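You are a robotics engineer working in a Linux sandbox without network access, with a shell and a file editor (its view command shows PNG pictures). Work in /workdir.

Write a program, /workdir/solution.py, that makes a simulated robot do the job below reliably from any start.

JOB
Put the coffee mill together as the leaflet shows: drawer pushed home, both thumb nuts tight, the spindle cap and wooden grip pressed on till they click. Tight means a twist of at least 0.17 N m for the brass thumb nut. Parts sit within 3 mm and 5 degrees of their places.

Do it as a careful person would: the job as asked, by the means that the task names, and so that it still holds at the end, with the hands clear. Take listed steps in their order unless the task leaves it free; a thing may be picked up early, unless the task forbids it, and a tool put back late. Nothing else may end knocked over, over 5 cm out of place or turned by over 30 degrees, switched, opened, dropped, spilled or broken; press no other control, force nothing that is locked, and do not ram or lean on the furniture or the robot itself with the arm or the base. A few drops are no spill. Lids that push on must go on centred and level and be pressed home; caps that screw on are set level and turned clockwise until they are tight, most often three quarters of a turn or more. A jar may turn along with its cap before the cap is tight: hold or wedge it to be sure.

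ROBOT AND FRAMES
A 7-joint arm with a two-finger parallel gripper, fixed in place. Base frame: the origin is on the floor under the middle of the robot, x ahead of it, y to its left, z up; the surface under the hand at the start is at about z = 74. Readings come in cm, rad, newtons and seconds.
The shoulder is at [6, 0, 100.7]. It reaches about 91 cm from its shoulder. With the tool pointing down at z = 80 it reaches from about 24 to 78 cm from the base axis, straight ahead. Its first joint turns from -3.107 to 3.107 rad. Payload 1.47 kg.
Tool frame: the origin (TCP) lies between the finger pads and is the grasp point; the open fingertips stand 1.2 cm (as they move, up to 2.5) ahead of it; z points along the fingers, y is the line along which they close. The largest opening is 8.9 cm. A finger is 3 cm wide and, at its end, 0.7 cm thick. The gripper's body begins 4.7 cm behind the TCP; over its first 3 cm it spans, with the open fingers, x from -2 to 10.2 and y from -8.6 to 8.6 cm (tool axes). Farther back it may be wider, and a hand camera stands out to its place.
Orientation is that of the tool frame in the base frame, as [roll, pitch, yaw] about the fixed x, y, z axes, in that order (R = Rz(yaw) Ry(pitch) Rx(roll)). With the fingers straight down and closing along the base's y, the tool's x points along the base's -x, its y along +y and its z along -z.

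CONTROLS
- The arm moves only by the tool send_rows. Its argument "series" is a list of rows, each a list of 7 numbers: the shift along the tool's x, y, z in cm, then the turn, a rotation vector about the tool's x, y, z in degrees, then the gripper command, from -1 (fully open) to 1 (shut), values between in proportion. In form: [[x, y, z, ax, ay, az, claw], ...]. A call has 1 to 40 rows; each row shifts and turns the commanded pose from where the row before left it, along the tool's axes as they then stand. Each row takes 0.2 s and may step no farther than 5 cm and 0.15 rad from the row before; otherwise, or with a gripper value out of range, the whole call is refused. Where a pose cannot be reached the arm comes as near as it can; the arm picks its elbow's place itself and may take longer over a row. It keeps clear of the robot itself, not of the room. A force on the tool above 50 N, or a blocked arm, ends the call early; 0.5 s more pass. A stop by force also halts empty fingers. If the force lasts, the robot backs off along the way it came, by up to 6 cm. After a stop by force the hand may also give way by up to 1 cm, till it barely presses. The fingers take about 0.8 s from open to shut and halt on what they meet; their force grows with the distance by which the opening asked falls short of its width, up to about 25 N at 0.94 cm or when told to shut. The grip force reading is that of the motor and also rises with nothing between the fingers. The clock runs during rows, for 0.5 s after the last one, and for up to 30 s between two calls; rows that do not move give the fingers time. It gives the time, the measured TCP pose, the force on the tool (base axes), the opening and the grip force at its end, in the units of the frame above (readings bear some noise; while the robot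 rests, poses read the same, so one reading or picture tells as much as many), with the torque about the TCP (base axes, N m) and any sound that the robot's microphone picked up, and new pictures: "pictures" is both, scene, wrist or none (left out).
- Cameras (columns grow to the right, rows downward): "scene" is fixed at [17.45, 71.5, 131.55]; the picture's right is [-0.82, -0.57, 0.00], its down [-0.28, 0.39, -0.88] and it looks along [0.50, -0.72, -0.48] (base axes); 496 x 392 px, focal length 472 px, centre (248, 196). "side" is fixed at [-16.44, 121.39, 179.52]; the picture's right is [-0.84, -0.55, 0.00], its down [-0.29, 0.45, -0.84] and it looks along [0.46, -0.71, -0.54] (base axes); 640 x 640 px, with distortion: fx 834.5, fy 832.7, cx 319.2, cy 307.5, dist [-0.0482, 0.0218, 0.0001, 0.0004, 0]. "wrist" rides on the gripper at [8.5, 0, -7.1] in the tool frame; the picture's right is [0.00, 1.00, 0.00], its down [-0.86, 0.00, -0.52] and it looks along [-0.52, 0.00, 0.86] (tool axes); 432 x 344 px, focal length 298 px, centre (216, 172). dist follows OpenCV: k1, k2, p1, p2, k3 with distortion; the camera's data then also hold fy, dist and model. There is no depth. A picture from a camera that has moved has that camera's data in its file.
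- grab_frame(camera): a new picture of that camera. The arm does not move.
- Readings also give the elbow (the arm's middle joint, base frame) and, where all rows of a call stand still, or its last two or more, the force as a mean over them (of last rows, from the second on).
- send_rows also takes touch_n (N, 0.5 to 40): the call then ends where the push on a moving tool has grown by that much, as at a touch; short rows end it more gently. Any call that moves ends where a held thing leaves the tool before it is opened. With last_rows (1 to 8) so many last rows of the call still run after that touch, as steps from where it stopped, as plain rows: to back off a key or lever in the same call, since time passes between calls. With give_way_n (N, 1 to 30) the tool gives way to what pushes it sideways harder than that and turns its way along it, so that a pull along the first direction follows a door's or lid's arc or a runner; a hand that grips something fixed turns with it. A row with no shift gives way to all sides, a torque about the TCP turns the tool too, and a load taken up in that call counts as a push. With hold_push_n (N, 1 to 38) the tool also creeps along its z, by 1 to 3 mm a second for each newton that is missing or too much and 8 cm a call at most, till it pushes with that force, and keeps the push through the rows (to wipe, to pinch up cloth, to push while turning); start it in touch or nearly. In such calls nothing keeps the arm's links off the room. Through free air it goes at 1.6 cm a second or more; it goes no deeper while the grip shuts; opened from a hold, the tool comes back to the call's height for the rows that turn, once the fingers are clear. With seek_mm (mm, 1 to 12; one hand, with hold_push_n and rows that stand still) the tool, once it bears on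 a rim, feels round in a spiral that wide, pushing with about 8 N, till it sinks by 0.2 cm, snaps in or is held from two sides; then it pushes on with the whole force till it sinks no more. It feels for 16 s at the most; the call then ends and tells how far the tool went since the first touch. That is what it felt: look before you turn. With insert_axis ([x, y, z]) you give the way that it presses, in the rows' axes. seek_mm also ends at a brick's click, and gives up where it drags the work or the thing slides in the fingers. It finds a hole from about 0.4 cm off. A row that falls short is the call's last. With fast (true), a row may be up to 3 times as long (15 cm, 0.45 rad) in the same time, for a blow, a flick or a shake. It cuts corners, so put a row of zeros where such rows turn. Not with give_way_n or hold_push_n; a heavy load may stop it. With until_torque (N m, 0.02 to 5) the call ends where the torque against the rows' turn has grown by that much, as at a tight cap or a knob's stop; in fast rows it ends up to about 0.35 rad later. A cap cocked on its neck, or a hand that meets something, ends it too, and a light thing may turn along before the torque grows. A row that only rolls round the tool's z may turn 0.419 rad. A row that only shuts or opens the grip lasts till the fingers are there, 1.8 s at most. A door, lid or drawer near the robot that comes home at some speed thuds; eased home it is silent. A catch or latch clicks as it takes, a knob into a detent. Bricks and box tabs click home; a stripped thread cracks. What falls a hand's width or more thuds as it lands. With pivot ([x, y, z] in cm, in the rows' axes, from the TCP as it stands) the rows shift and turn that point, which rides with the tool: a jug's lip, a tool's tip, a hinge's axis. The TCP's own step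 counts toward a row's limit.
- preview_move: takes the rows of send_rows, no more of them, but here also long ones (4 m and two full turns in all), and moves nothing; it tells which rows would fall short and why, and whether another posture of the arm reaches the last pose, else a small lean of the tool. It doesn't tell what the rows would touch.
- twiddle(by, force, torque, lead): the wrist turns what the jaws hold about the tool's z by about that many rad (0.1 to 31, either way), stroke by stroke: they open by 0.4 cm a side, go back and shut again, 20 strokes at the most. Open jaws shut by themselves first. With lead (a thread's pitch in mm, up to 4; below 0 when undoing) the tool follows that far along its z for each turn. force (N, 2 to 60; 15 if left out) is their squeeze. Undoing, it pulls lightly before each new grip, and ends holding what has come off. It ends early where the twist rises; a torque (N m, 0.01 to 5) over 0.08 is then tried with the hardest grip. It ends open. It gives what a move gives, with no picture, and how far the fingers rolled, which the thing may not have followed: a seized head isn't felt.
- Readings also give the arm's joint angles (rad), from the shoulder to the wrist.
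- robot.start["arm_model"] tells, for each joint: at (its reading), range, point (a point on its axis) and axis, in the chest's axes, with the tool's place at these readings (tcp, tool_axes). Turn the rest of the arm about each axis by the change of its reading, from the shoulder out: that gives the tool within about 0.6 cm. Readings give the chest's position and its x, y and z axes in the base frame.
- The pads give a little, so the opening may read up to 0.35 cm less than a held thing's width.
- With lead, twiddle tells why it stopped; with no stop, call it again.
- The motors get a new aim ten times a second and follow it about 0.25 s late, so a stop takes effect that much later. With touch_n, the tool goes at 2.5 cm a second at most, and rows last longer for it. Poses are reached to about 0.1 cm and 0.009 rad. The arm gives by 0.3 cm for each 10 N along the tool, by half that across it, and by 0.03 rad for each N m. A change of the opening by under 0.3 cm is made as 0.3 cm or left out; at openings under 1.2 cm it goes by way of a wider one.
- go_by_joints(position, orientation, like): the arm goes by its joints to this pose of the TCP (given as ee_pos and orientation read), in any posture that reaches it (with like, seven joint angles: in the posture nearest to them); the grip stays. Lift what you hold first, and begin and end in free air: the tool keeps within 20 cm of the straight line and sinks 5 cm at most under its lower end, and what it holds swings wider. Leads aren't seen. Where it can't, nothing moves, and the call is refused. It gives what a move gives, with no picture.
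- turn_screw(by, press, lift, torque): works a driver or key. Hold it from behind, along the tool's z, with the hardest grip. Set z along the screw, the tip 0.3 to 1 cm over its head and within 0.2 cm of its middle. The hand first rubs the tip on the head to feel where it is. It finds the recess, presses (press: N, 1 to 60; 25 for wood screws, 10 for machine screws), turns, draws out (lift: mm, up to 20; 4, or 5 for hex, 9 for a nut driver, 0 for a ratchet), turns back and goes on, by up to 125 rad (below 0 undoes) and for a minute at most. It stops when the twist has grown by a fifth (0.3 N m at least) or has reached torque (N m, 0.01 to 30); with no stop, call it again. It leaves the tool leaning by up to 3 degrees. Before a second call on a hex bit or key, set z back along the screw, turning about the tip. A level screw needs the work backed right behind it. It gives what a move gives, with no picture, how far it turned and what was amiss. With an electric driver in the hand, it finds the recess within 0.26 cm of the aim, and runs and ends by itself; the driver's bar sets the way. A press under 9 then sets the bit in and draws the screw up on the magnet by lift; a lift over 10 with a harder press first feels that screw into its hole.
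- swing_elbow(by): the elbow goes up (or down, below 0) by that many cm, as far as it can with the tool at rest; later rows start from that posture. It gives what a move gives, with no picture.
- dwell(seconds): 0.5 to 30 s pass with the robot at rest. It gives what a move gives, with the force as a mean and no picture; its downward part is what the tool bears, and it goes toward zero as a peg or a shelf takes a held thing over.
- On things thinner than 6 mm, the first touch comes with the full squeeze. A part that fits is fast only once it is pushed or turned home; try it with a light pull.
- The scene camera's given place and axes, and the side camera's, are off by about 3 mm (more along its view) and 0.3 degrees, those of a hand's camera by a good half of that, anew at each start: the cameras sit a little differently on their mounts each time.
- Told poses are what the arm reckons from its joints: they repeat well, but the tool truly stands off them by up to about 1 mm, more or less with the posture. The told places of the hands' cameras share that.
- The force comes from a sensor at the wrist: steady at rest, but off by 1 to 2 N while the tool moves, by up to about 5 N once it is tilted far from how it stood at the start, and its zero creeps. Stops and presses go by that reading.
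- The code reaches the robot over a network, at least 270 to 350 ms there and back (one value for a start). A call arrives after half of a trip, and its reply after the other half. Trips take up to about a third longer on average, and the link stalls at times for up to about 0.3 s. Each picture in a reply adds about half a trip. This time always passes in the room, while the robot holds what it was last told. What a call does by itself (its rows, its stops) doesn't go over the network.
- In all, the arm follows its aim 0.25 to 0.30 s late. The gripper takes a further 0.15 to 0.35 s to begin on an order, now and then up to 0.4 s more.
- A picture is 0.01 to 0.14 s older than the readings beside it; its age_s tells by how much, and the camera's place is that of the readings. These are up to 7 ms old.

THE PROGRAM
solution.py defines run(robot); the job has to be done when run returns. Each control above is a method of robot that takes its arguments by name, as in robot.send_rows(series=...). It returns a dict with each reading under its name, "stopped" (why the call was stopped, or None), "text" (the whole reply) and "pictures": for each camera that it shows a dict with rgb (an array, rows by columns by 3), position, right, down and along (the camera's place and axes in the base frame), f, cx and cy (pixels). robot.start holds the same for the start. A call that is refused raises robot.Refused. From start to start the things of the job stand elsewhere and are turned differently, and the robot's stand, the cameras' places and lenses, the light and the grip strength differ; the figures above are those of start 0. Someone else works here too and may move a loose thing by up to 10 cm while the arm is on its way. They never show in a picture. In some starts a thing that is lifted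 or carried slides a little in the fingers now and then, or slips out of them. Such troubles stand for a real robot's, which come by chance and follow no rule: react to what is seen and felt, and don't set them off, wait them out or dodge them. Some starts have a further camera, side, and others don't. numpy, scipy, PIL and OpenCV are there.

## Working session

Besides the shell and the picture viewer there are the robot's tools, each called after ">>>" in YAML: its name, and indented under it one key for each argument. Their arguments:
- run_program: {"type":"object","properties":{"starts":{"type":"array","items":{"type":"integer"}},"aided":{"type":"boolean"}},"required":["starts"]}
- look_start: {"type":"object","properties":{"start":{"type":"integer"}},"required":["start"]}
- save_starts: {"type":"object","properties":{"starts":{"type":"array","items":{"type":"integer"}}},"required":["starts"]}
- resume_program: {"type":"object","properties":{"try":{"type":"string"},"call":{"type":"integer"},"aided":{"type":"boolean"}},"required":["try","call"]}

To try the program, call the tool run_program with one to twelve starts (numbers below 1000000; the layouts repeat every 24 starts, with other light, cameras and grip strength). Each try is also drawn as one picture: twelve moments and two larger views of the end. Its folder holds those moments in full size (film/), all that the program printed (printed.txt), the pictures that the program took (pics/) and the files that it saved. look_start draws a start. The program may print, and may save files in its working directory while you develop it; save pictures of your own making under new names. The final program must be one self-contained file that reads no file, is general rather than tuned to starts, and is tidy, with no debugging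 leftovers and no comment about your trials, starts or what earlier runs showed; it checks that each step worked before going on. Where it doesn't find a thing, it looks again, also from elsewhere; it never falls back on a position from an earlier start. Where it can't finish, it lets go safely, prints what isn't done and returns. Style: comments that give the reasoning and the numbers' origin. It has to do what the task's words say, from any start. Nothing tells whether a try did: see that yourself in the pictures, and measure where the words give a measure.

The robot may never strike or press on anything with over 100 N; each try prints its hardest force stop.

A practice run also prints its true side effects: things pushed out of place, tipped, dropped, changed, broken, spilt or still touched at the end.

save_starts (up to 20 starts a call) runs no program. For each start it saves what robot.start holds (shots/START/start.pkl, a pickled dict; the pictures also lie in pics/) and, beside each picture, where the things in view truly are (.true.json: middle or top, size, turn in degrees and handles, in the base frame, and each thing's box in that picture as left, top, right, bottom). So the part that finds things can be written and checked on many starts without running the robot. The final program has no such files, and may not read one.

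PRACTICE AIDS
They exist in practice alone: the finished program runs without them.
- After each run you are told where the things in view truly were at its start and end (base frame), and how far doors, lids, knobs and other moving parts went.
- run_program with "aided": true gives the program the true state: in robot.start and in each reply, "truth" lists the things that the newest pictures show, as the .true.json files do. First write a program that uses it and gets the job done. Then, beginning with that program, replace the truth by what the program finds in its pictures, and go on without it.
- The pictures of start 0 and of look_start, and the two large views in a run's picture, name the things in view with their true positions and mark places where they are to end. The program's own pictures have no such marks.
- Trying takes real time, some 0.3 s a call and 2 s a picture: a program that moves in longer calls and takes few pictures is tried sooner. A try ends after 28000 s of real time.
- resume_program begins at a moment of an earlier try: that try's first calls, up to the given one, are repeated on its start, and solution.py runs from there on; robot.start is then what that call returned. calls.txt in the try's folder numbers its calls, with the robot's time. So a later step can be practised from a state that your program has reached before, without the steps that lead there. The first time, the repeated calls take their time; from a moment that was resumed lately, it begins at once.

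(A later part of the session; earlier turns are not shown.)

```bash
cd /workdir; cat src/j_job.py
```

```text
# ---------------------------------------------------------------- the job

# Where to try when a part misses an opening: the openings catch it from about 0.15 cm off.
PECKS = np.array([(0, 0, 0)] * 2 + [radius * turn(Z, angle)[:3, 0] for radius, angles in (
    (0.16, (0, 180, 60, 240, 120, 300)), (0.32, (0, 180, 45, 225, 135, 315, 90, 270))) for angle in angles])
WOBBLY = ("spindle", "crank")       # the spindle leans on its foot, and the crank turns with it
SAG = shift(z=0.09) @ turn(Y, 4)    # the crank hangs in the play of its hexagon


class Job(Handler):
    """The steps of the leaflet."""

    def mounted(self, name):
        return next(part for part in self.parts if part.name == name and part.seat is not None)

    def frame(self, guide):
        """The mill's frame as it would be if a mounted part sat exactly in its seat."""
        return self.mill.pose if guide == "mill" else self.mounted(guide).pose @ inverse(self.mounted(guide).seat)

    def refit_guide(self, guide, views):
        """Fit the mill, and the part on it that the next one has to fit, if enough of them shows."""
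        others = self.things() + [self.held] * bool(self.held)
        if not self.refit_mill(views) and evidence(self.mill, views, others)[1] > 600 * len(views):
            raise Trouble("the mill is not where it was")
        if guide == "mill":
            return
        part = self.mounted(guide)
        seat, starts = self.mill.pose @ part.seat, [part.pose]
        end = {"spindle": SPINDLE_END, "crank": CRANK_END}.get(guide, part.shape)
        others.remove(part)
        if sum(len(view.outline(Thing(end, part.pose), others)) for view in views) < 40:
            return
        doubt = (0.15, 0.15, 0.001, 0.001, 0.001, 0.001)
        if guide == "spindle":          # till the bush is on, its end can be 1.5 cm to any side
            x, y, _ = (inverse(seat) @ best_shift(end, seat, views, lattice(1.7, 0.08))[1])[:3, 3] / 12
            starts.append(seat @ nudge(np.array([0, 0, 0, -y, x, 0])))
            doubt = (0.06, 0.06, 0.001, 3, 3, 0.001)
        if guide == "crank":            # one picture can't tell how far it sags
            turned = max((best_shift(CRANK, seat @ turn(Z, yaw) @ SAG, views, lattice(0.15, 0.15))
                          for yaw in np.arange(-90, 90, 1.5)), key=first)[1]
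            starts, sag = (starts + [turned], 0.001) if len(views) == 1 else ([turned], 1.5)
            doubt = (0.03, 0.03, 0.001, 0.001, sag, 5)
        fits = [Thing(part.shape, start) for start in starts]
        scores = [fit(guess, views, others, doubt, self.mill.pose, (4, 2.5, 2, 1.5), pivot=np.zeros(3))
                  for guess in fits]
        if max(scores) > 0.33:          # one picture has to speak clearly for a jump
            part.pose = fits[np.argmax(scores - 0.1 / len(views) ** 2 * np.arange(len(scores)))].pose
        LOG("guide", guide, np.round(scores, 2), (inverse(self.mill.pose) @ part.pose @ inverse(part.seat) @ shift(z=19))[:3, 3], np.degrees(rotation_vector(inverse(self.mill.pose) @ self.frame(guide))))  #D

    def sight_crank(self):
        """Look where the crank points.  Gives its angle from the leaflet's direction."""
        self.refit_guide("crank", self.look_at(self.mounted("crank"), 3))
        return heading((inverse(self.mill.pose) @ self.frame("crank"))[:3, 0])

    def work(self, poses, force=3.0):
        """Move the held part through poses while it is pressed lightly down."""
        down = -self.arm.aim[2, :3]
        self.move(*poses, step=0.1, degrees=2, hold_push_n=force, insert_axis=down.tolist(), touch_n=25)

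    def circle(self, radius, twist):
        """Free a part that hangs on an edge: twice round a small circle, with one twist to and fro."""
        start, axis = self.arm.aim, self.held.pose[:3, 3]
        self.work([raised(turn(Z, twist * np.sin(np.radians(angle / 2)), axis) @ start, radius * turn(Z, angle)[:3, 0])
                   for angle in range(0, 720, 45)] + [start], 4 if twist else 3)

    def snug(self, seat):
        """A lid has only 0.2 cm of play between the bridge and the hopper's rim.  So it is
        laid on the rim, slid up to the bridge, and worked along that till it drops in."""
        self.push(raised(self.arm.aim, -0.55 * seat[:3, 1]))
        LOG("snug", (inverse(seat) @ self.held.pose)[:3, 3], self.arm.force)  #D
        start = self.arm.aim
        self.work([raised(start, side * seat[:3, 0]) for side in (0.2, -0.2, 0.1, -0.1, 0)])
        LOG("snug", (inverse(seat) @ self.held.pose)[:3, 3], self.arm.force)  #D
        self.push(raised(self.arm.aim, -0.6 * Z))

    def caught(self):
        """Whether the held part is on a pin, which stops it to both sides.  It is
        tried the way that the fingers close, since along the pads it could swing."""
        start, way = self.arm.aim, unit(self.arm.aim[:3, 1] * [1, 1, 0])
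        for side in (1, -1):
            free = self.push(raised(start, 0.55 * side * way))
            LOG("caught?", not free, (self.arm.pose[:3, 3] - start[:3, 3]) @ way, self.arm.force)  #D
            self.move(start, step=0.2)
            if free:
                return False
        return True

    def lower(self, step, goal):
        """Bring the held part down through its gates to a goal in the mill's frame.  Part and gate
        are fitted in the same picture, so the errors of the camera and of the arm drop out."""
        arm, part = self.arm, self.held
        middle = carry(goal, part.shape.middle)[2]
        floor = step.seat[2, 3] + middle - carry(step.seat, part.shape.middle)[2]

        def tool_at(gate, height, peck=PECKS[0]):
            frame, aside = self.frame(gate.guide), gate.aside * step.seat[:3, 1] + (height - floor) * Z
            if gate.guide == "spindle":     # the part follows its lean, but stays level
                frame = raised(self.mill.pose, carry(frame, height * Z) - carry(self.mill.pose, height * Z))
            return shift(*peck) @ frame @ shift(*aside) @ goal @ inverse(self.hold)

        def foot(gate):
            frame = self.mill.pose if gate.guide == "spindle" else self.frame(gate.guide)
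            return carry(inverse(frame), part.middle)[2] - middle + floor

        def sight(gate, known_height=False):
            view = self.look()
            self.gauge(view, np.cross(view.tool[:3, 1], Z) if known_height else Z,
                       threaded=gate != step.gates[0] and step.gates[0].guide == "spindle")
            self.refit_guide(gate.guide, [view])
            SHOW("sight_" + part.name, [view], [part, self.mill] + [p for p in self.parts if p.seat is not None and p.name == gate.guide], self.things() + [part], True)  #D
            room = self.planner().crowding(tool_at(gate, floor + 0.4)[None, None], self.grasp.width)[0]
            if np.isinf(room) or not self.gauged:
                raise Trouble(f"the {part.name} has slid too far in the fingers")

        def depth(gate):
            """How far the part is through a gate.  The crank's end gives by 0.4 cm under a push."""
            return gate.height - 0.4 * (gate.guide == "crank") - foot(gate)

        def through(gate, peck, circling):
            """Try a spot.  A nut's thread may catch at once, so there the stud is felt for sideways."""
            deep = max(foot(gate) + depth(gate) - 0.75, floor - 0.3)
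            if self.push(tool_at(gate, gate.height + 0.4, peck), 0.4):
                self.push(tool_at(gate, deep, peck))
            if circling and depth(gate) < 0.42:
                self.circle(0.11, step.twist * (gate.guide == "bridge"))
                self.push(tool_at(gate, deep, peck))
            LOG("gate", gate.height, int(circling), round(foot(gate), 2), arm.force, (inverse(self.frame(gate.guide) @ step.seat) @ part.pose)[:2, 3])  #D
            if part.name == "nut" and -0.1 < depth(gate) <= 0.42:
                return self.caught()
            return depth(gate) > 0.42

        def sink(gate, below, peck):
            """Go on down to a height.  One that seemed through but soon sticks may only have slid in the fingers."""
            end = below - 0.35 * (below == floor and not step.drop)     # to be sure of touching the seat
            if below < foot(gate) - 0.6:
                self.push(tool_at(gate, below + 0.4, peck), 0.3)
            if foot(gate) > end + 0.15:
                self.push(tool_at(gate, end, peck))
            if part.name == "lid":          # on the rim it is 0.3 cm short, on the bridge 0.9
                LOG("lid", round(foot(gate), 2), arm.force)  #D
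                if on_rim := -0.3 < foot(gate) - floor < 0.62:
                    self.snug(self.mill.pose @ step.seat)
                return on_rim and foot(gate) > floor - 0.4
            for radius in (0.12, 0.22):
                LOG("stall?", round(foot(gate), 2), round(below, 2), arm.force)  #D
                if foot(gate) > below + 0.17 + step.drop / 2:
                    self.circle(radius, step.twist * (below == floor))
                    self.push(tool_at(gate, end))
            return foot(gate) < below + 0.3 or depth(gate) > 0.6 or part.name == "nut"

        self.travel(tool_at(step.gates[0], step.gates[0].height + 2.2))
        for gate, below in zip(step.gates, [gate.height + 0.6 for gate in step.gates[1:]] + [floor]):
            for number, peck in enumerate(PECKS):
                error = foot(gate) - gate.height
                rested = number % 7 == 1 and abs(error) < 0.35 and gate.guide != "crank"
                if rested:          # resting on the gate tells how deep the part sits in the fingers
                    self.hold = inverse(arm.pose) @ raised(part.pose, -error * Z)
                if number:
                    back = 2.2 if number % 7 == 1 and gate == step.gates[0] else 0.6
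                    self.move(raised(arm.aim, (back + max(0, -error)) * Z), step=0.4)
                if not number or number % 7 == 1:
                    sight(gate, rested)
                if through(gate, peck, number > 0) and sink(gate, below, peck):
                    break
            else:
                raise Trouble(f"the {part.name} does not go into its place")
        LOG("lowered", round(foot(gate), 2), round(floor, 2), arm.force)  #D

    def slide_in(self, step):
        """Set the drawer's far end on the mill's foot, which leads into the opening, and slide it in."""
        def tool_at(out, up, nose, aside=0.0):
            return (self.mill.pose @ step.seat @ shift(aside, -out, up)
                    @ turn(X, -nose, DRAWER.bounds[1]) @ inverse(self.hold))

        self.travel(tool_at(12.1, 2.5, 2))
        self.gauge(self.look())
        self.push(tool_at(12.1, 0.6, 2), 0.4)
        for up, aside in itertools.product((-0.08, 0.12), (0, 0.2, -0.2, 0.4, -0.4)):
            self.move(tool_at(11.9, up, 2, aside), step=0.2)
            entered = self.push(tool_at(10.3, up, 1.5, aside), 0.12, 5)
            LOG("drawer", up, aside, entered, carry(inverse(self.mill.pose), self.held.pose[:3, 3]), self.arm.force)  #D
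            if not entered:
                continue
            for lift in (0, 0.25, -0.2):        # it may rub on the floor or the roof
                self.move(raised(self.arm.aim, lift * Z), step=0.2)
                if self.push(tool_at(DRAWER_OUT, 0.05 + lift, 0.3, aside / 2), 0.3, 6):
                    return
                LOG("drawer", carry(inverse(self.mill.pose), self.held.pose[:3, 3]), self.arm.force)  #D
            if length(self.held.pose[:3, 3] - carry(self.mill.pose, step.seat[:3, 3])) < 6.5:
                return                          # from here on the roof keeps it from tipping
        self.move(tool_at(12.1, 0.1, 2), tool_at(12.1, 3, 2), step=0.5)
        raise Trouble("the drawer does not go into its opening")

    def push_drawer(self, part, step):
        """Ease the drawer home with the edge of the shut fingers on its knob."""
        def tool_at(out):
            return (self.mill.pose @ step.seat @ shift(0, -4.7 - out, 1.75 + finger_reach(0)) @ hand_down(90))

        out = length(part.pose[:3, 3] - (self.mill.pose @ step.seat)[:3, 3])
        self.arm.grip(0)
        self.travel(backed(tool_at(out + 1), HOVER))
        if self.push(tool_at(out + 1), 0.5):
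            self.push(tool_at(0.8), 0.3, 8)
            self.push(tool_at(-0.5), 0.08, 8)   # the mill itself slides at about 14 N
            LOG("pushed", (inverse(tool_at(0)) @ self.arm.pose)[:3, 3], self.arm.force)  #D
        self.move(self.arm.aim @ shift(-1))
        self.move(backed(self.arm.aim, HOVER + 2))

    def tighten(self, part, step):
        """Run the nut down its stud in strokes of the wrist, till two of them in a row end at the torque.
        The thread advances about 0.1 cm a turn, so it takes some eight strokes."""
        arm, stud = self.arm, carry(self.mill.pose, step.seat[:3, 3])
        bearing = heading(stud - arm.shoulder) + 150

        def tool_at(tips):
            return shift(*stud[:2], tips + finger_reach(2.4)) @ hand_down(bearing)

        def spin(angle, **options):
            return arm.glide(*(arm.aim @ turn(Z, share * angle / 3) for share in (1, 2, 3)), degrees=20, **options)

        tips = max(part.pose[2, 3] + 0.1, stud[2] + 0.35)   # they stay clear of the bridge
        arm.grip(3.6)
        self.travel(backed(tool_at(tips), HOVER))
        self.refit_guide("mill", [self.look()])
        stud, stops = carry(self.mill.pose, step.seat[:3, 3]), 0
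        if not self.push(tool_at(tips), 0.3):
            self.move(backed(arm.aim, HOVER))
            raise Trouble("the fingers met something on their way to the nut")
        for stroke in range(16):
            arm.grip(0)
            # Weak fingers slip on the nut at about 0.2 N m, so after a while less is asked.
            torque, zero = TIGHT + (0.035 if stroke < 10 else 0.012), arm.twist
            spin(300, until_torque=torque, **({"hold_push_n": 3} if not stroke else {}))
            stops = stops + 1 if "torque grew" in arm.stopped or abs(arm.twist - zero) > torque else 0
            LOG("stroke", stroke, stops, arm.opening, arm.pose[:3, 3] - stud, arm.force, round(arm.twist - zero, 3))  #D
            if stops == 2:
                break
            arm.grip(3.5)
            spin(wrap(heading(arm.aim[:3, 0]) - bearing + 150) - 150)
            tips = max(tips - 0.09, stud[2] + 0.35)
            arm.glide(tool_at(tips))
        self.release(3.6)
        if stops < 2:
            raise Trouble("the nut has not come tight")

    def press(self, part, step):
        """Press on the part's top with the shut fingertips, harder and harder till it clicks."""
        arm, top = self.arm, carry(part.pose, part.shape.bounds[1, 2] * Z)
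        tool = shift(*top + finger_reach(0) * Z) @ hand_down(heading(top - arm.shoulder))
        if arm.clicked:
            return
        arm.grip(0)
        self.travel(backed(tool, 3))
        self.push(backed(tool, 0.5), 0.4)
        self.push(backed(tool, -0.8))
        for force in (8, 14, 20, 26, 32, 38):
            arm.send([[0, 0, 0, 0, 0, 0, 1]] * 12, hold_push_n=force)
            LOG("press", force, arm.pose[:3, 3] - tool[:3, 3], arm.force, arm.clicked)  #D
            if arm.clicked:
                break
        else:                   # a push fit may need 45 N; plain rows stop by themselves at 50
            arm.send([[0, 0, 0.1, 0, 0, 0, 1]] * 8)
        arm.aim = arm.pose
        self.move(backed(tool, 0.5), step=0.3)
        self.move(backed(tool, 4))
        if not arm.clicked:
            raise Trouble(f"the {part.name} has not clicked")

    def examine(self, part, step):
        """Look at a part on the mill, from more sides if in doubt.  Gives how far short of
        its seat it is; one that is out of line counts as loose, and one not seen as lost."""
        guide, views = step.gates[-1].guide if step.gates else "mill", []
        # The smaller the part, the less a fit tells of its lean; on the spindle it leans along.
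        slant = max(10 * (guide in WOBBLY or part.name in WOBBLY), 2.5 + 14 / part.shape.size)
        for count, least in ((2, 0.47), (4, 0.38)):
            views = self.look_at(part, count, views=views)
            self.refit_guide("spindle" if guide == "burr" else guide, views)    # the bridge will hide the spindle
            seat, others = self.frame(guide) @ step.seat, self.things(part)
            way, found = seat[:3, 2] if step.gates else -seat[:3, 1], []
            _, stuck = best_shift(part.shape, seat, views, np.arange(-0.2, 9, 0.1)[:, None] * way)
            for start in (part.pose, seat, stuck):
                guess, doubt = Thing(part.shape, start), (0.4, 0.4, 0.4, 5, 5, 5 if part.spins else 0.001)
                found.append((fit(guess, views, others, doubt, start), guess.pose))
            worth, pose = max(found, key=first)
            error = carry(pose, part.shape.middle * Z) - carry(seat, part.shape.middle * Z)
            short, aside = error @ way, length(np.cross(error, way))
            askew = max(angle_between(pose[:3, k], seat[:3, k]) for k in ((0, 2) if part.name == "lid" else (2,)))
            LOG("examine", part.name, [round(f[0], 2) for f in found], "short %.2f aside %.2f askew %.1f" % (short, aside, askew))  #D
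            SHOW("examine_" + part.name, views, [Thing(part.shape, pose)], others)  #D
            if worth > least and aside < (1 if part.name in ("spindle", "drawer") else 0.38) and askew < slant:
                # All but the two with play rest flat, whatever the fit's noise says.
                flat = raised(seat, carry(pose, part.shape.middle) - carry(seat, part.shape.middle))
                part.pose = pose if part.name in WOBBLY else flat
                if count > 2 or not step.slack < short < 0.45:
                    return short
        if worth < FAIR:
            part.lose()
            raise Trouble(f"the {part.name} is not to be seen in its place")
        part.pose, part.seat = pose, None
        raise Trouble(f"the {part.name} is not in line with its place")

    def mount(self, part, step):
        """Take a loose part and put it on the mill.  If no grasp does for both, it is first moved to a handier spot."""
        if step.name == "grip":
            self.sight_crank()
        views, frame = self.find(part), self.frame("crank" if step.name == "grip" else "mill")
        seat, lift = frame @ step.seat, LIFT * Z
        error = part.middle - carry(seat, part.shape.middle)
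        if length(error) < 0.15 and angle_between(part.alike(part.pose)[:, :3, 2], Z).min() < 10:
            part.seat, part.pose = step.seat, seat      # it has slid into its seat by itself
            return
        if step.gates:
            if length(error[:2]) < 1.5:                 # it hangs above its seat
                lift = max(LIFT, TABLE + step.gates[0].height + 1 - carry(part.pose, part.shape.skin)[:, 2].min()) * Z
            entry = (step.gates[0].height - step.seat[2, 3] + 2.2) * Z
            goals = part.alike(raised(seat, (step.proud + step.drop) * Z))
        else:
            entry, goals = (DRAWER_OUT - 12) * seat[:3, 1], (seat @ shift(0, -DRAWER_OUT))[None]
        planner = self.planner(part)
        for number, thing in enumerate(planner.things):
            if thing.shape is SPINDLE and thing.seat is not None:       # a leaning spindle gives way
                planner.things[number] = Thing(SPINDLE, self.mill.pose @ thing.seat)
        plan = planner.carrying(part, lift, goals, 0, entry)
        LOG("plan", part.name, round(planner.cost, 1), plan and (round(plan[0].cost, 1), round(angle_between((plan[1] @ plan[0].tool)[:3, 2], -Z)), round(angle_between((plan[2] @ plan[0].tool)[:3, 2], -Z))))  #D
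        if plan is None:
            return self.set_aside(part, views, lift=lift)
        self.arm.clicked = False
        self.take(part, *plan[:2], views, lift)
        try:
            if step.gates:
                self.lower(step, inverse(frame) @ plan[2])
            else:
                self.slide_in(step)
        except TROUBLES:
            if self.held and step.gates and length(part.middle[:2] - seat[:2, 3]) < 6:     # straight up and off again
                lowest = carry(part.pose, part.shape.skin)[:, 2].min()
                self.push(raised(self.arm.aim, max(0, TABLE + step.gates[0].height + 1.5 - lowest) * Z), 0.4, 12)
            raise
        self.release()
        # From here on its pose is kept close to the seat's, whichever way round it went on.
        part.seat, part.pose = step.seat, raised(seat, part.middle - carry(seat, part.shape.middle))

    def do(self, step):
        """Carry out a step, and look that it has worked."""
        finish = {"drawer": self.push_drawer, "nut": self.tighten, "cap": self.press, "grip": self.press}.get(step.name)
        seat = carry(self.mill.pose, step.seat[:3, 3])
        started = step.gates[0].height - step.seat[2, 3] + 0.1 if step.gates else 7
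        part = min((part for part in self.parts if part.name == step.name and part.seat is None),
                   key=lambda part: 999 if part.pose is None else length(part.middle - seat))
        for attempt in range(12):
            try:
                if part.seat is None:
                    self.mount(part, step)
                if part.seat is None:
                    continue
                short, fast = self.examine(part, step), False
                if finish and short < started:
                    finish(part, step)
                    short, fast = self.examine(part, step), bool(step.proud)
                if short < max(step.slack, 0.27 * (attempt > 2)):   # the task allows 0.3 cm
                    return
                part.seat = part.seat if fast or step.name == "drawer" else None
                raise Trouble(f"the {part.name} is {short:.1f} cm short of its seat")
            except TROUBLES as trouble:
                self.recover(trouble)
        raise Trouble(f"the {part.name} did not get into its place")

    def aim_crank(self):
        """Pressing the cap and the grip may have turned the crank.
        Lead it back with the fingers loosely round the grip."""
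        def tool_at(angle):
            return self.mill.pose @ turn(Z, angle) @ shift(THROW, 0, 19.3 + finger_reach(3.1)) @ hand_down()

        for allowed in (1.3, 1.5, 2, 4):    # at the grip, 2 degrees make 0.3 cm
            angle = self.sight_crank()
            grip = self.mounted("grip")
            grip.pose = self.frame("crank") @ grip.seat
            if abs(angle) < allowed:
                return
            self.arm.grip(4.8)
            self.travel(backed(tool_at(angle), HOVER))
            if self.push(tool_at(angle), 0.4):
                self.arm.grip(3.1)      # the gap to either side is worth half a degree
                self.move(*map(tool_at, np.linspace(angle, -0.5 * np.sign(angle), 6)), step=0.3, touch_n=10)
                grip.pose = self.mill.pose @ SAG @ grip.seat
            self.release(4.8)
        raise Trouble("the crank does not point as in the leaflet")

    def right_spindle(self):
        """The presses leave the spindle leaning toward the crank in the play of its bearings.  Take it by the
        cap, first across the crank and then along it, rock it over, and leave it on the mill's axis."""
        for yaw in (0, 90):
            self.arm.grip(3.6)
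            self.travel(backed(self.mill.pose @ shift(z=18.5 + finger_reach(1.8)) @ hand_down(yaw), HOVER))
            self.refit_guide("mill", [self.look()])
            tool = self.mill.pose @ shift(z=18.5 + finger_reach(1.8)) @ hand_down(yaw)
            if self.push(tool, 0.3):
                self.arm.grip(0)
                LOG("right", yaw, self.arm.opening, self.arm.force)  #D
                if yaw:
                    self.move(raised(tool, -0.55 * self.mill.pose[:3, 0]), step=0.05, touch_n=5)
                    LOG("rocked", (inverse(self.mill.pose) @ self.arm.pose)[:3, 3], self.arm.force)  #D
                    self.move(tool, step=0.1)
            self.release(3.6)

    def withdraw(self):
        """Leave the hand empty and well above the mill."""
        try:
            if self.held:
                self.let_go()
            self.travel(shift(self.arm.shoulder[0] + 36, 0, 110) @ hand_down())
            self.arm.grip(WIDEST)
        except TROUBLES as trouble:
            print("The hand stays where it is:", trouble)


def persist(action):
    """Do something, with two more tries if it fails."""
    for _ in range(2):
        try:
            return action()
        except TROUBLES as trouble:
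            print("Trying again:", trouble)
    return action()


def run(robot):
    job, steps = Job(robot), list(STEPS)
    try:
        persist(job.take_stock)
        job.bring_mill()
        while steps:
            CHECKPOINT(job, steps)  #D
            job.do(steps[0])
            steps.pop(0)
        persist(job.right_spindle)
        persist(job.aim_crank)
        LOG("END angle", heading((inverse(job.mill.pose) @ job.frame("crank"))[:3, 0]), job.arm.clicked); END(job)  #D
        print("The mill is put together.")
    except TROUBLES as trouble:
        print(f"Stopped: {trouble}.  Not done:", ", ".join(step.name for step in steps) or "the crank's direction")
    job.withdraw()
```

```bash
cd /workdir; cat src/e_find.py src/g_parts.py
```

```text
# ---------------------------------------------------------------- finding things

# Ranges of View.tint for each kind of surface: lowest and highest of its three numbers.
GREEN = (-0.55, -0.05, -0.7), (-0.25, 0.2, 0.7)
BLACK = (-0.6, -0.1, -9), (0.05, 0.6, -0.85)
STEEL = (-0.6, 0.13, -1.6), (-0.08, 0.6, 1.2)
DULL_STEEL = (-0.6, -0.15, -1.8), (0.0, 0.6, -0.05)   # it mirrors the board or the table
BRASS = (-0.35, -3, -1.8), (0.32, -0.1, 1.2)
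PALE_BRASS = (-0.35, -3, -1.8), (0.13, -0.05, 1.2)
BRONZE = (0.12, -1.2, -1.8), (0.5, -0.1, 1.2)
RED = (0.36, -0.1, -1.2), (1.2, 0.5, 1.0)
OAK = (-0.1, -0.18, -1.2), (0.1, 0.18, 0.8)
WOOD = (-0.15, -0.7, -1.6), (0.35, 0.15, 0.7)

GRID = np.stack(np.meshgrid(np.arange(24, 97, 0.5), np.arange(-80, 80, 0.5), indexing="ij"), -1)    # over the table


def within(tints, colour):
    return ((tints > colour[0]) & (tints < colour[1])).all(-1)


def lattice(reach, step, right=X, up=Y):
    """Offsets that fill a disc in the plane of two directions."""
    line = np.arange(-(reach // step), reach // step + 0.5) * step
    offsets = (line[:, None, None] * right + line[:, None] * up).reshape(-1, 3)
    return offsets[length(offsets) <= reach + 1e-6]


def tilt_of(pose):
    return float(angle_between(pose[:3, 2], Z))


class Part(Thing):
    """A part of the mill, with the places where the fingers can pinch it.  It looks the
    same at `spins` turns round its axis (0: at every turn), and with `flips` also
    upside down.  Fallen over, it leans by `lies` degrees."""

    def __init__(self, name, shape, colour, pinches, spins=0, flips=False, lies=90):
        super().__init__(shape)
        self.name, self.colour, self.pinches = name, colour, tuple(pinches)
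        self.spins, self.flips, self.lies = spins, flips, lies
        self.last = None        # where it was last known to be
        self.moves = 0          # how often it was moved to get a better grasp
        self.misses = 0         # how often in a row it was sought in vain
        self.phantoms = []      # where it seemed to be, till the fingers closed on nothing
        self.seat = None        # its place in the mill's frame, once it is on the mill

    def lose(self):
        self.last, self.pose, self.seat = self.middle, None, None

    def alike(self, pose):
        """The poses that can't be told from this one."""
        sides = [np.eye(4)] + self.flips * [turn(Y, 180, self.shape.middle)]
        yaws = range(0, 360, 360 // (self.spins or 24))
        return np.array([pose @ turn(Z, yaw) @ side for side in sides for yaw in yaws])

    def settle(self):
        """A fit tells a small part's lean only to a few degrees, so one that nearly
        stands or lies flat is taken to do so."""
        tilt = tilt_of(self.pose)
        for flat in (0, 180) + (90,) * (self.lies == 90):
            if self.shape.size < 2.5 and abs(flat - tilt) < 6.5:
                self.pose = turn(np.cross(Z, self.pose[:3, 2]), flat - tilt, self.middle) @ self.pose

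    def likelihood(self, pose):
        """Most parts stand upright, or nearly so on a board's edge; few lean oddly."""
        tilt = min(tilt_of(pose), 180 - tilt_of(pose)) if self.flips else tilt_of(pose)
        return 1.0 if tilt < 20 else 0.95 if abs(tilt - self.lies) < 15 else 0.85

    def attitudes(self, upright):
        """Turns to try in a search, so close together that no edge is over 3 mm off."""
        step = min(20, np.degrees(0.6 / self.shape.size))

        def angles(span):
            return np.linspace(0, span, int(np.ceil(span / step)), False)

        if self.spins:
            sides = [(X, 0)] if upright else [(X, 90), (X, -90), (X, 180), (X, 155), (Y, 90), (Y, -90), (Y, 168)]
            return [turn(Z, yaw) @ turn(*side) for side in sides for yaw in angles(360 / self.spins)]
        if upright:             # a wide part may stand with one side on a board's edge
            wide = self.shape.bounds[1, 0] > 1.9
            return [np.eye(4)] + [turn(Z, yaw) @ turn(Y, 11) for yaw in range(0, 360, 30) if wide]
        tilts = np.r_[angles(90)[1:], 90, [] if self.flips else 180 - angles(90)]
        return [turn(Z, yaw / max(0.02, np.sin(np.radians(tilt)))) @ turn(Y, tilt)
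                for tilt in tilts for yaw in angles(360 * max(0.02, np.sin(np.radians(tilt))))]


def colour_share(views, colours, z, things=()):
    """For each point of the grid at a height, the share of pictures that show it in
    one of these colours, and the number of pictures that show it past the things."""
    points = np.dstack([GRID, np.full(GRID.shape[:2], z)])
    right, seen = np.zeros(GRID.shape[:2]), np.zeros(GRID.shape[:2])
    for view in views:
        pixels = view.project(points)[0]
        shown, tints = view.pick(view.area_beside(things), pixels), view.tint(pixels)
        seen += shown
        right += shown & np.any([within(tints, colour) for colour in colours], 0)
    return right / np.maximum(seen, 1), seen


def patches(mask, least):
    """The grid points of each patch that covers so many square cm, the largest first."""
    labels, count = ndimage.label(ndimage.binary_opening(mask, iterations=2))
    found = [GRID[labels == number + 1] for number in range(count)]
    return sorted((np.float32(patch) for patch in found if len(patch) / 4 > least), key=len, reverse=True)


def learn_table_tint(lens, views):
    """Most of what the pictures show is the table, whose wood is redder than green and greener than blue."""
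    lens.table_tint = np.zeros(3)
    points = np.c_[GRID[::4, ::4].reshape(-1, 2), np.full(GRID[::4, ::4, 0].size, TABLE)]
    tints = np.concatenate([view.tint(view.project(points[view.shows(points)])[0]) for view in views])
    lens.table_tint = np.median(tints[tints[:, 0] - tints[:, 1] > 0.2], 0)


def find_boards(views):
    """The two largest green patches, the left one first."""
    green = patches(colour_share(views, [GREEN], TABLE + BOARD)[0] > 0.3, 300)[:2]
    if len(green) < 2:
        raise Trouble("the two boards with the parts are not in sight")
    boards = []
    for shape, patch in zip((LEFT_BOARD, RIGHT_BOARD), sorted(green, key=lambda patch: -patch[:, 1].mean())):
        middle, _, yaw = cv2.minAreaRect(patch)
        boards.append(Thing(shape, shift(*middle, TABLE) @ turn(Z, wrap(yaw, 90))))
        fit(boards[-1], nearest_views(views, boards[-1].middle, 9), doubt=STANDING, reaches=(12, 8, 5, 3))
    return boards


def find_leaflet(views, board):
    """The leaflet's foot runs along the far edge of the right board."""
    pose, offsets = shift(*board.pose[:2, 3], TABLE) @ shift(16.3, -3), lattice(6, 0.3)
    scores = sum(view.sweep(LEAFLET, pose, offsets) for view in nearest_views(views, pose[:3, 3] + 8 * Z, 5))
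    return Thing(LEAFLET, shift(*offsets[scores.argmax()]) @ pose)


def find_clutter(views, things):
    """Things such as cloths that have no part in the job: patches in neither the table's
    nor the boards' colour, and larger than any part.  Each is boxed in 4 cm high."""
    share, seen = colour_share(views, [OAK, GREEN], TABLE + 1, things)
    foreign = ndimage.gaussian_filter(np.float32((share < 0.3) & (seen > 0)), 2.5) > 0.6
    outlines = [cv2.convexHull(patch)[:, 0] for patch in patches(foreign, 160)]
    return [Thing(Shape(Solid(outline, (0, 4))), shift(z=TABLE)) for outline in outlines]


def find_mill(views):
    """The mill has the only wide black disc; its edges then tell how it is turned."""
    disc = np.float32(length(np.dstack(np.mgrid[-8:9, -8:9])) < 8.5)
    blackness = cv2.filter2D(colour_share(views, [BLACK], TABLE + 9.3)[0], -1, disc / disc.sum())
    place = np.array([*GRID.reshape(-1, 2)[blackness.argmax()], TABLE])
    views, offsets = nearest_views(views, place + 9 * Z, 7), lattice(1.5, 0.3)
    scores = np.array([sum(view.sweep(MILL, shift(*place) @ turn(Z, yaw), offsets) for view in views)
                       for yaw in range(0, 180, 3)])
    yaw, offset = np.unravel_index(scores.argmax(), scores.shape)
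    mill = Thing(MILL, shift(*place + offsets[offset]) @ turn(Z, 3 * yaw))
    if face_front(mill, views) < 0.35:
        raise Trouble("the mill is not in sight")
    return mill


def face_front(mill, views):
    """Only the drawer's opening and the wider foot tell the mill's front from its back."""
    other = Thing(MILL, mill.pose @ turn(Z, 180))
    scores = [fit(thing, views, doubt=STANDING, reaches=(8, 5, 3, 2)) for thing in (mill, other)]
    if scores[1] > scores[0]:
        mill.pose = other.pose
    return max(scores)


def nearest_views(views, point, count):
    """The pictures that look most nearly at a point."""
    return sorted(views, key=lambda view: angle_between(point - view.camera[:3, 3], view.camera[:3, 2])
                  + 30 * ~view.shows(point))[:count]


def seeds(part, views, things, z, homes, count, earlier=()):
    """Places at a height where sharp edges crowd that have the part's colour on one side, belong to none of
    the things known, and are new since any earlier pictures.  Those near one of its likely homes come first."""
    crowd, seen = np.zeros(GRID.shape[:2]), np.zeros(GRID.shape[:2])
    boards = [thing for thing in things if SLAB in thing.shape.solids]
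    for view in views:
        free = view.area_beside(thing for thing in things if thing not in boards and thing.middle[2] > z - 1.2)
        pixels, normals = view.edges
        sides = [within(view.tint(pixels + side * normals), part.colour) for side in (2, -2)]
        pixels = pixels[view.pick(free, pixels) & (sides[0] | sides[1])]
        points = view.on_level(pixels, z)
        worth = view.project(points)[1] / view.focal
        for board in boards:
            worth *= np.abs(SLAB.distance(carry(inverse(board.pose), points) * [1, 1, 0] + 0.4 * Z) - 0.1) > 0.49
        if earlier:
            twin = min(earlier, key=lambda other: length(other.camera[:3, 3] - view.camera[:3, 3]))
            worth *= view.pick(view.change(twin), pixels)
        crowd += np.histogram2d(*points[:, :2].T, [np.r_[line, 99] - 0.25 for line in (GRID[:, 0, 0], GRID[0, :, 1])],
                                weights=worth)[0]
        seen += view.shows(np.dstack([GRID, np.full(GRID.shape[:2], z)]))
    size = min(part.shape.size, 4.5)
    crowd = ndimage.gaussian_filter(crowd / (seen + 0.5), 1.4 * size)
    peaks = (crowd == ndimage.maximum_filter(crowd, int(3 * size) | 1)) & (crowd > 0.003)
    away = np.min([length(GRID[peaks] - home[:2]) for home in homes], 0)
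    return [np.array([*place, z]) for place in GRID[peaks][np.argsort(-crowd[peaks] / (1 + (away / 28) ** 4))[:count]]]


def colour_of(thing, views, others):
    tints = [np.zeros((0, 3))]
    for view in views:
        points = carry(thing.pose, thing.shape.core)
        points = points[view.shows(points)]
        tints.append(view.tint(view.project(points[~hidden(points, view.camera[:3, 3], others)])[0]))
    tints = np.concatenate(tints)
    return np.median(tints, 0) if len(tints) else np.full(3, 9.0)


def belief(part, pose, views, others):
    """The score of a pose.  It counts for nothing inside something or in mid air, for less if most of it
    is hidden, and for less the more its colour is off; metal mirrors what is round it, so a little is no fault."""
    guess = Thing(part.shape, pose)
    views, skin = nearest_views(views, guess.middle, 5), carry(pose, part.shape.skin)
    near = [other for other in others
            if length(other.middle - guess.middle) < other.shape.radius + part.shape.radius + 1]
    gap = min([skin[:, 2].min() - TABLE] + [other.distance(skin).min() for other in near])
    core = carry(pose, part.shape.core)
    shared = sum(np.mean(other.distance(core) < -0.05) for other in near if isinstance(other, Part))
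    if abs(gap) > 0.7 or shared > 0.1:
        return 0.0
    tint = colour_of(guess, views, others)
    off = length((tint - np.clip(tint, *part.colour)) / (0.15, 0.15, 0.4))
    found, total = evidence(guess, views, others)
    worth = found / max(total, 0.5 * evidence(guess, views)[1]) * (1 - 0.5 * gap ** 2)
    if skin[:, 2].min() > TABLE + 8:    # on the mill it may lean anyhow, lies in shadow and mirrors dark wood
        return worth * np.exp(-(off / (5 + part.misses)) ** 2)
    return worth * part.likelihood(pose) * np.exp(-(off / (1 + part.misses)) ** 2)


def way_up(part, views, others):
    """A nut or a bush that stands on its head also fits the pictures upright, with its boss hidden
    below it.  So both ways up are fitted, and the one that explains more of the edges is given."""
    band, found = (part.pinches[0].foot + part.pinches[0].top) / 2, []
    for start in (part.pose, part.pose @ turn(Y, 180, band)):
        guess = Thing(part.shape, start)
        fit(guess, views, others, (0.3, 0.3, 0.3, 5, 5, 5), reaches=(3, 2, 1.5))
        shown, total = evidence(guess, views, others)
        found.append((shown - total / 2, guess.pose))
    LOG("way_up", part.name, round(tilt_of(part.pose)), round(found[1][0] - found[0][0]))  #D
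    return found[1][1] if found[1][0] > found[0][0] else part.pose


def best_shift(shape, pose, views, offsets, held=False):
    scores = np.mean([view.sweep(shape, pose, offsets, held) for view in views], 0)
    return scores.max(), shift(*offsets[scores.argmax()]) @ pose


def first(pair):
    return pair[0]


def guesses(part, seed, views, upright):
    """The poses near a seed that the pictures speak for most."""
    size = part.shape.size
    views, offsets = nearest_views(views, seed, 4), lattice(0.7 + 0.9 * size, 0.2 + 0.025 * size)
    found = []
    for attitude in part.attitudes(upright):
        height = -carry(attitude, part.shape.skin - part.shape.middle)[:, 2].min()
        pose = shift(*seed + (height - 0.9) * Z) @ attitude @ shift(*-part.shape.middle)
        found.append(best_shift(part.shape, pose, views[:2 if size > 4 else 1], offsets))
    best = []
    for _, pose in sorted(found, key=first)[-10:]:
        # One picture leaves the distance open: slide along its line of sight till the others agree.
        sight = unit(carry(pose, part.shape.middle) - views[0].camera[:3, 3])
        worth, pose = best_shift(part.shape, pose, views, np.arange(-2, 2.1, 0.2)[:, None] * sight)
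        best.append((worth * part.likelihood(pose), pose))
    return best


def climb(shape, pose, views):
    """Better a guess in steps that are wide enough to get past a neighbouring edge."""
    cube = 0.2 * np.array(list(itertools.product(range(-3, 4), repeat=3)))
    step = min(12, np.degrees(0.4 / shape.size))
    worth, pose = best_shift(shape, pose, views, cube)
    for _ in range(4):
        middle = carry(pose, shape.middle)
        turned = max((best_shift(shape, turn(axis, sign * step, middle) @ pose, views, cube[length(cube) < 0.45])
                      for axis in (X, Y, Z) for sign in (1, -1)), key=first)
        if turned[0] < worth + 0.005:
            break
        worth, pose = turned
    return pose


def locate(part, views, others, places, upright, fits=6):
    """Search pictures for a part at some places, upright or in all other attitudes.
    Gives the best score and its pose."""
    best, rough = (0.0, None), [guess for seed in places for guess in guesses(part, seed, views, upright)]
    for _, pose in sorted(rough, key=first)[::-1][:fits]:
        nearest = nearest_views(views, carry(pose, part.shape.middle), 5)
        guess = Thing(part.shape, climb(part.shape, pose, nearest[:4]))
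        fit(guess, nearest, others, (1, 1, 0.3, 15, 15, 15), reaches=(4, 2.5, 2, 1.5))
        best = max(best, (belief(part, guess.pose, views, others), guess.pose), key=first)
        if best[0] > 0.75:
            break
    return best


# True fits score 0.55 to 0.9.  Chance edges get up to 0.4, and a wrong shape on a real thing up to 0.55.
SURE, CLEAR, FAIR = 0.64, 0.55, 0.42


def find_parts(parts, views, things, homes):
    """Give each of these parts its pose, if the pictures show it.  The clear cases
    are settled first, so that a doubtful one can't take the place of another part."""
    things, hopes = list(things), {part: (0.0, None) for part in parts}

    def settle(part, least):
        if hopes[part][0] > least:
            hopes[part] = belief(part, hopes[part][1], views, things), hopes[part][1]
        if hopes[part][0] > least:
            part.pose = hopes.pop(part)[1]
            things.append(part)

    for upright, least in ((True, SURE), (True, SURE - 0.08), (False, SURE)):
        for part in list(hopes):
            count = int(np.clip((28 if upright else 12) / part.shape.size, 3, 14))
            places = seeds(part, views, things, TABLE + 1.5, homes, count)
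            hopes[part] = max(hopes[part], locate(part, views, things, places, upright), key=first)
            settle(part, least if part.shape.size > 4 else SURE)    # a long outline seldom fits by chance
    for part in sorted(hopes, key=lambda part: -hopes[part][0]):
        settle(part, FAIR)


# ---------------------------------------------------------------- the parts and their seats

def both_ways(width, foot, top, across, cost=0.0):
    return [Pinch(width, foot, top, side * np.array(across), cost) for side in (1, -1)]


def barrel(shape, width, foot, top):
    """A round part is pinched by its widest band or, if it lies in a tight spot, by its two ends."""
    middle, half = shape.middle, 0.4 * width * X
    return [Pinch(width, foot, top), Pinch(2 * middle[2], middle - half, middle + half, Z, 30)]


def new_parts():
    """The mill's parts.  Large and plain ones come first, since what is found is left out of later
    searches.  The widths are what the fingers read on them; a pinch far from the weight costs more."""
    rim = both_ways(0.66, (4.95, 0, 2.95), (5.38, 0, 4.2), (1.25, 0, -0.43)) + [Pinch(5.3, 0, 1.1, Y, 20)]

    bar = []
    for x in (0, -2, 2, -3.6, 3.6):
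        bar += both_ways(2.2, (x, 0, 0), (x, 0, 0.8), Y, 0.5 * abs(x))
    for x in (-2.6, 2.6):
        bar += both_ways(0.8, (x, -1.1, 0.4), (x, 1.1, 0.4), Z, 15)

    hub = [Pinch(2.4, 0.05, 1.3, Y), Pinch(2.4, 0.05, 1.3, -Y, 3)]     # from the arm's side the spindle is hidden
    hub += both_ways(1.14, (3.3, 0, 0.55), (3.3, 0, 1.2), Y, 4)
    hub += both_ways(0.64, (THROW, 0, 1.4), (THROW, 0, 3.1), X, 6)

    knob = [Pinch(1.41, (0, KNOB, 0.9), (0, KNOB, 2.05), turn(Z, yaw)[:3, 0]) for yaw in range(0, 360, 45)]
    for x in (0, -0.9, 0.9):
        knob += both_ways(4.35, (x - 0.6, 3.37, 0.5), (x + 0.6, 3.37, 0.5), Y, 8)
    for x in (-3, 3):
        knob += both_ways(0.72, (x, 1.4, 0.36), (x, 4, 0.36), Z, 15)

    walls = []
    for x in (0, -2.6, 2.6):
        walls += both_ways(0.99, (x, -0.5, 3.0), (x, -0.5, 4.8), Y, 0.4 * abs(x))
    for x, y in itertools.product((-4.38, 4.38), (2.0, 5.5, 9)):
        walls += both_ways(0.48, (x, y, 2), (x, y, 4), X, 3)
    walls += both_ways(0.48, (0, 11.06, 2), (0, 11.06, 4), Y, 3)

    pillar, nut = barrel(PILLAR, 1.6, 0, 4.7), barrel(NUT, 2.4, 0.4, 1.4)
    return [Part("hopper", HOPPER, BRASS, rim, lies=45),
            Part("bridge", BRIDGE, BLACK, bar, spins=2, flips=True),
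            Part("crank", CRANK, BLACK, hub, spins=1),
            *(Part("lid", LID, WOOD, knob, spins=1) for _ in range(2)),
            Part("drawer", DRAWER, WOOD, walls, spins=1),
            Part("washer", WASHER, RED, barrel(WASHER, 2.8, 0, 0.4), flips=True),
            Part("wheel", WHEEL, STEEL, barrel(WHEEL, 4.0, 0, 0.8), flips=True),
            Part("burr", BURR, DULL_STEEL, barrel(BURR, 4.2, 0.05, 2.55), flips=True),
            Part("spindle", SPINDLE, DULL_STEEL, [Pinch(0.8, 4.8, 10.4)], lies=85),
            Part("collar", COLLAR, STEEL, barrel(COLLAR, 2.2, 0, 0.8), flips=True),
            Part("spring", SPRING, STEEL, barrel(SPRING, 1.6, 0, 1.95), flips=True),
            *(Part("pillar", PILLAR, BRASS, pillar, flips=True) for _ in range(2)),
            Part("bush", BUSH, BRONZE, barrel(BUSH, 2.4, 0.8, 1.5) + [Pinch(1.3, 0, 0.8, Y, 15)], lies=55),
            *(Part("nut", NUT, PALE_BRASS, nut) for _ in range(2)),
            Part("cap", CAP, BRASS, barrel(CAP, 1.76, 0, 1.2)),
            Part("grip", GRIP, WOOD, barrel(GRIP, 2.76, 2.2, 3.4), lies=77)]


TIP, STUD_TOP = 19.3, 15.9      # heights in the mill of the spindle's and the studs' ends
DRAWER_OUT = 4.5                # the drawer is let go this far out; its weight is then over the mill's foot
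TIGHT = 0.17                    # N m, from the task

# A height in the mill at which a part's foot has to find an opening, the thing
# that it must fit there, and how far to the back of its seat it should pass.
Gate = namedtuple("Gate", "height guide aside", defaults=[0.0])


class Step:
    """A step of the leaflet: a part, its seat in the mill's frame, and its gates.  A part that slides down by
    itself is let go `drop` above its seat, which keeps the fingertips off the mill.  One that has
    to be screwed or pressed goes in freely only to `proud` above it.  Twisting helps a tight one in.
    It counts as seated if pictures show it less than `slack` short."""

    def __init__(self, name, seat, *gates, drop=0.0, proud=0.0, twist=0, slack=0.22):
        self.name, self.seat, self.drop, self.proud, self.twist = name, seat, drop, proud, twist
        self.slack = 0.44 if proud else slack   # a click or the torque tells more than a picture
        self.gates = [Gate(*gate) for gate in gates]


ON_TIP, ON_STUD = (TIP, "spindle"), (STUD_TOP, "mill")
STEPS = [Step("drawer", shift(0, -6.5, 1.15)),
         Step("burr", shift(z=7.8), (9.3, "mill"), drop=0.45),
         Step("spindle", shift(z=6.02), (10.4, "mill"), (7.6, "mill"), slack=0.5),  # off its bearing it is 1.4 short
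         Step("spring", shift(z=10.4), ON_TIP, drop=0.45),
         Step("collar", shift(z=12.35), ON_TIP, drop=0.3),
         *(Step("pillar", shift(x, 0, 9.0), ON_STUD) for x in (-STUD, STUD)),
         Step("hopper", shift(z=9.35), (TIP, "mill"), (10.4, "burr")),
         Step("bridge", shift(z=13.7), ON_TIP, ON_STUD),
         Step("bush", shift(z=13.75), ON_TIP, (14.5, "bridge"), twist=16),
         *(Step("nut", shift(x, 0, 14.5), ON_STUD, proud=0.8) for x in (-STUD, STUD)),
         *(Step("lid", shift(z=13.25) @ turn(Z, yaw), (15.2, "hopper", 0.3), slack=0.13) for yaw in (0, 180)),
         Step("wheel", shift(z=15.3), ON_TIP, drop=0.3),
         Step("washer", shift(z=16.1), ON_TIP, drop=0.3),
         Step("crank", shift(z=16.55), ON_TIP, twist=24),    # the hexagons have 9 degrees of play to either side
         Step("cap", shift(z=18.2), ON_TIP, proud=0.1),
         Step("grip", shift(THROW, 0, 17.85), (19.75, "crank"), proud=0.1)]
```

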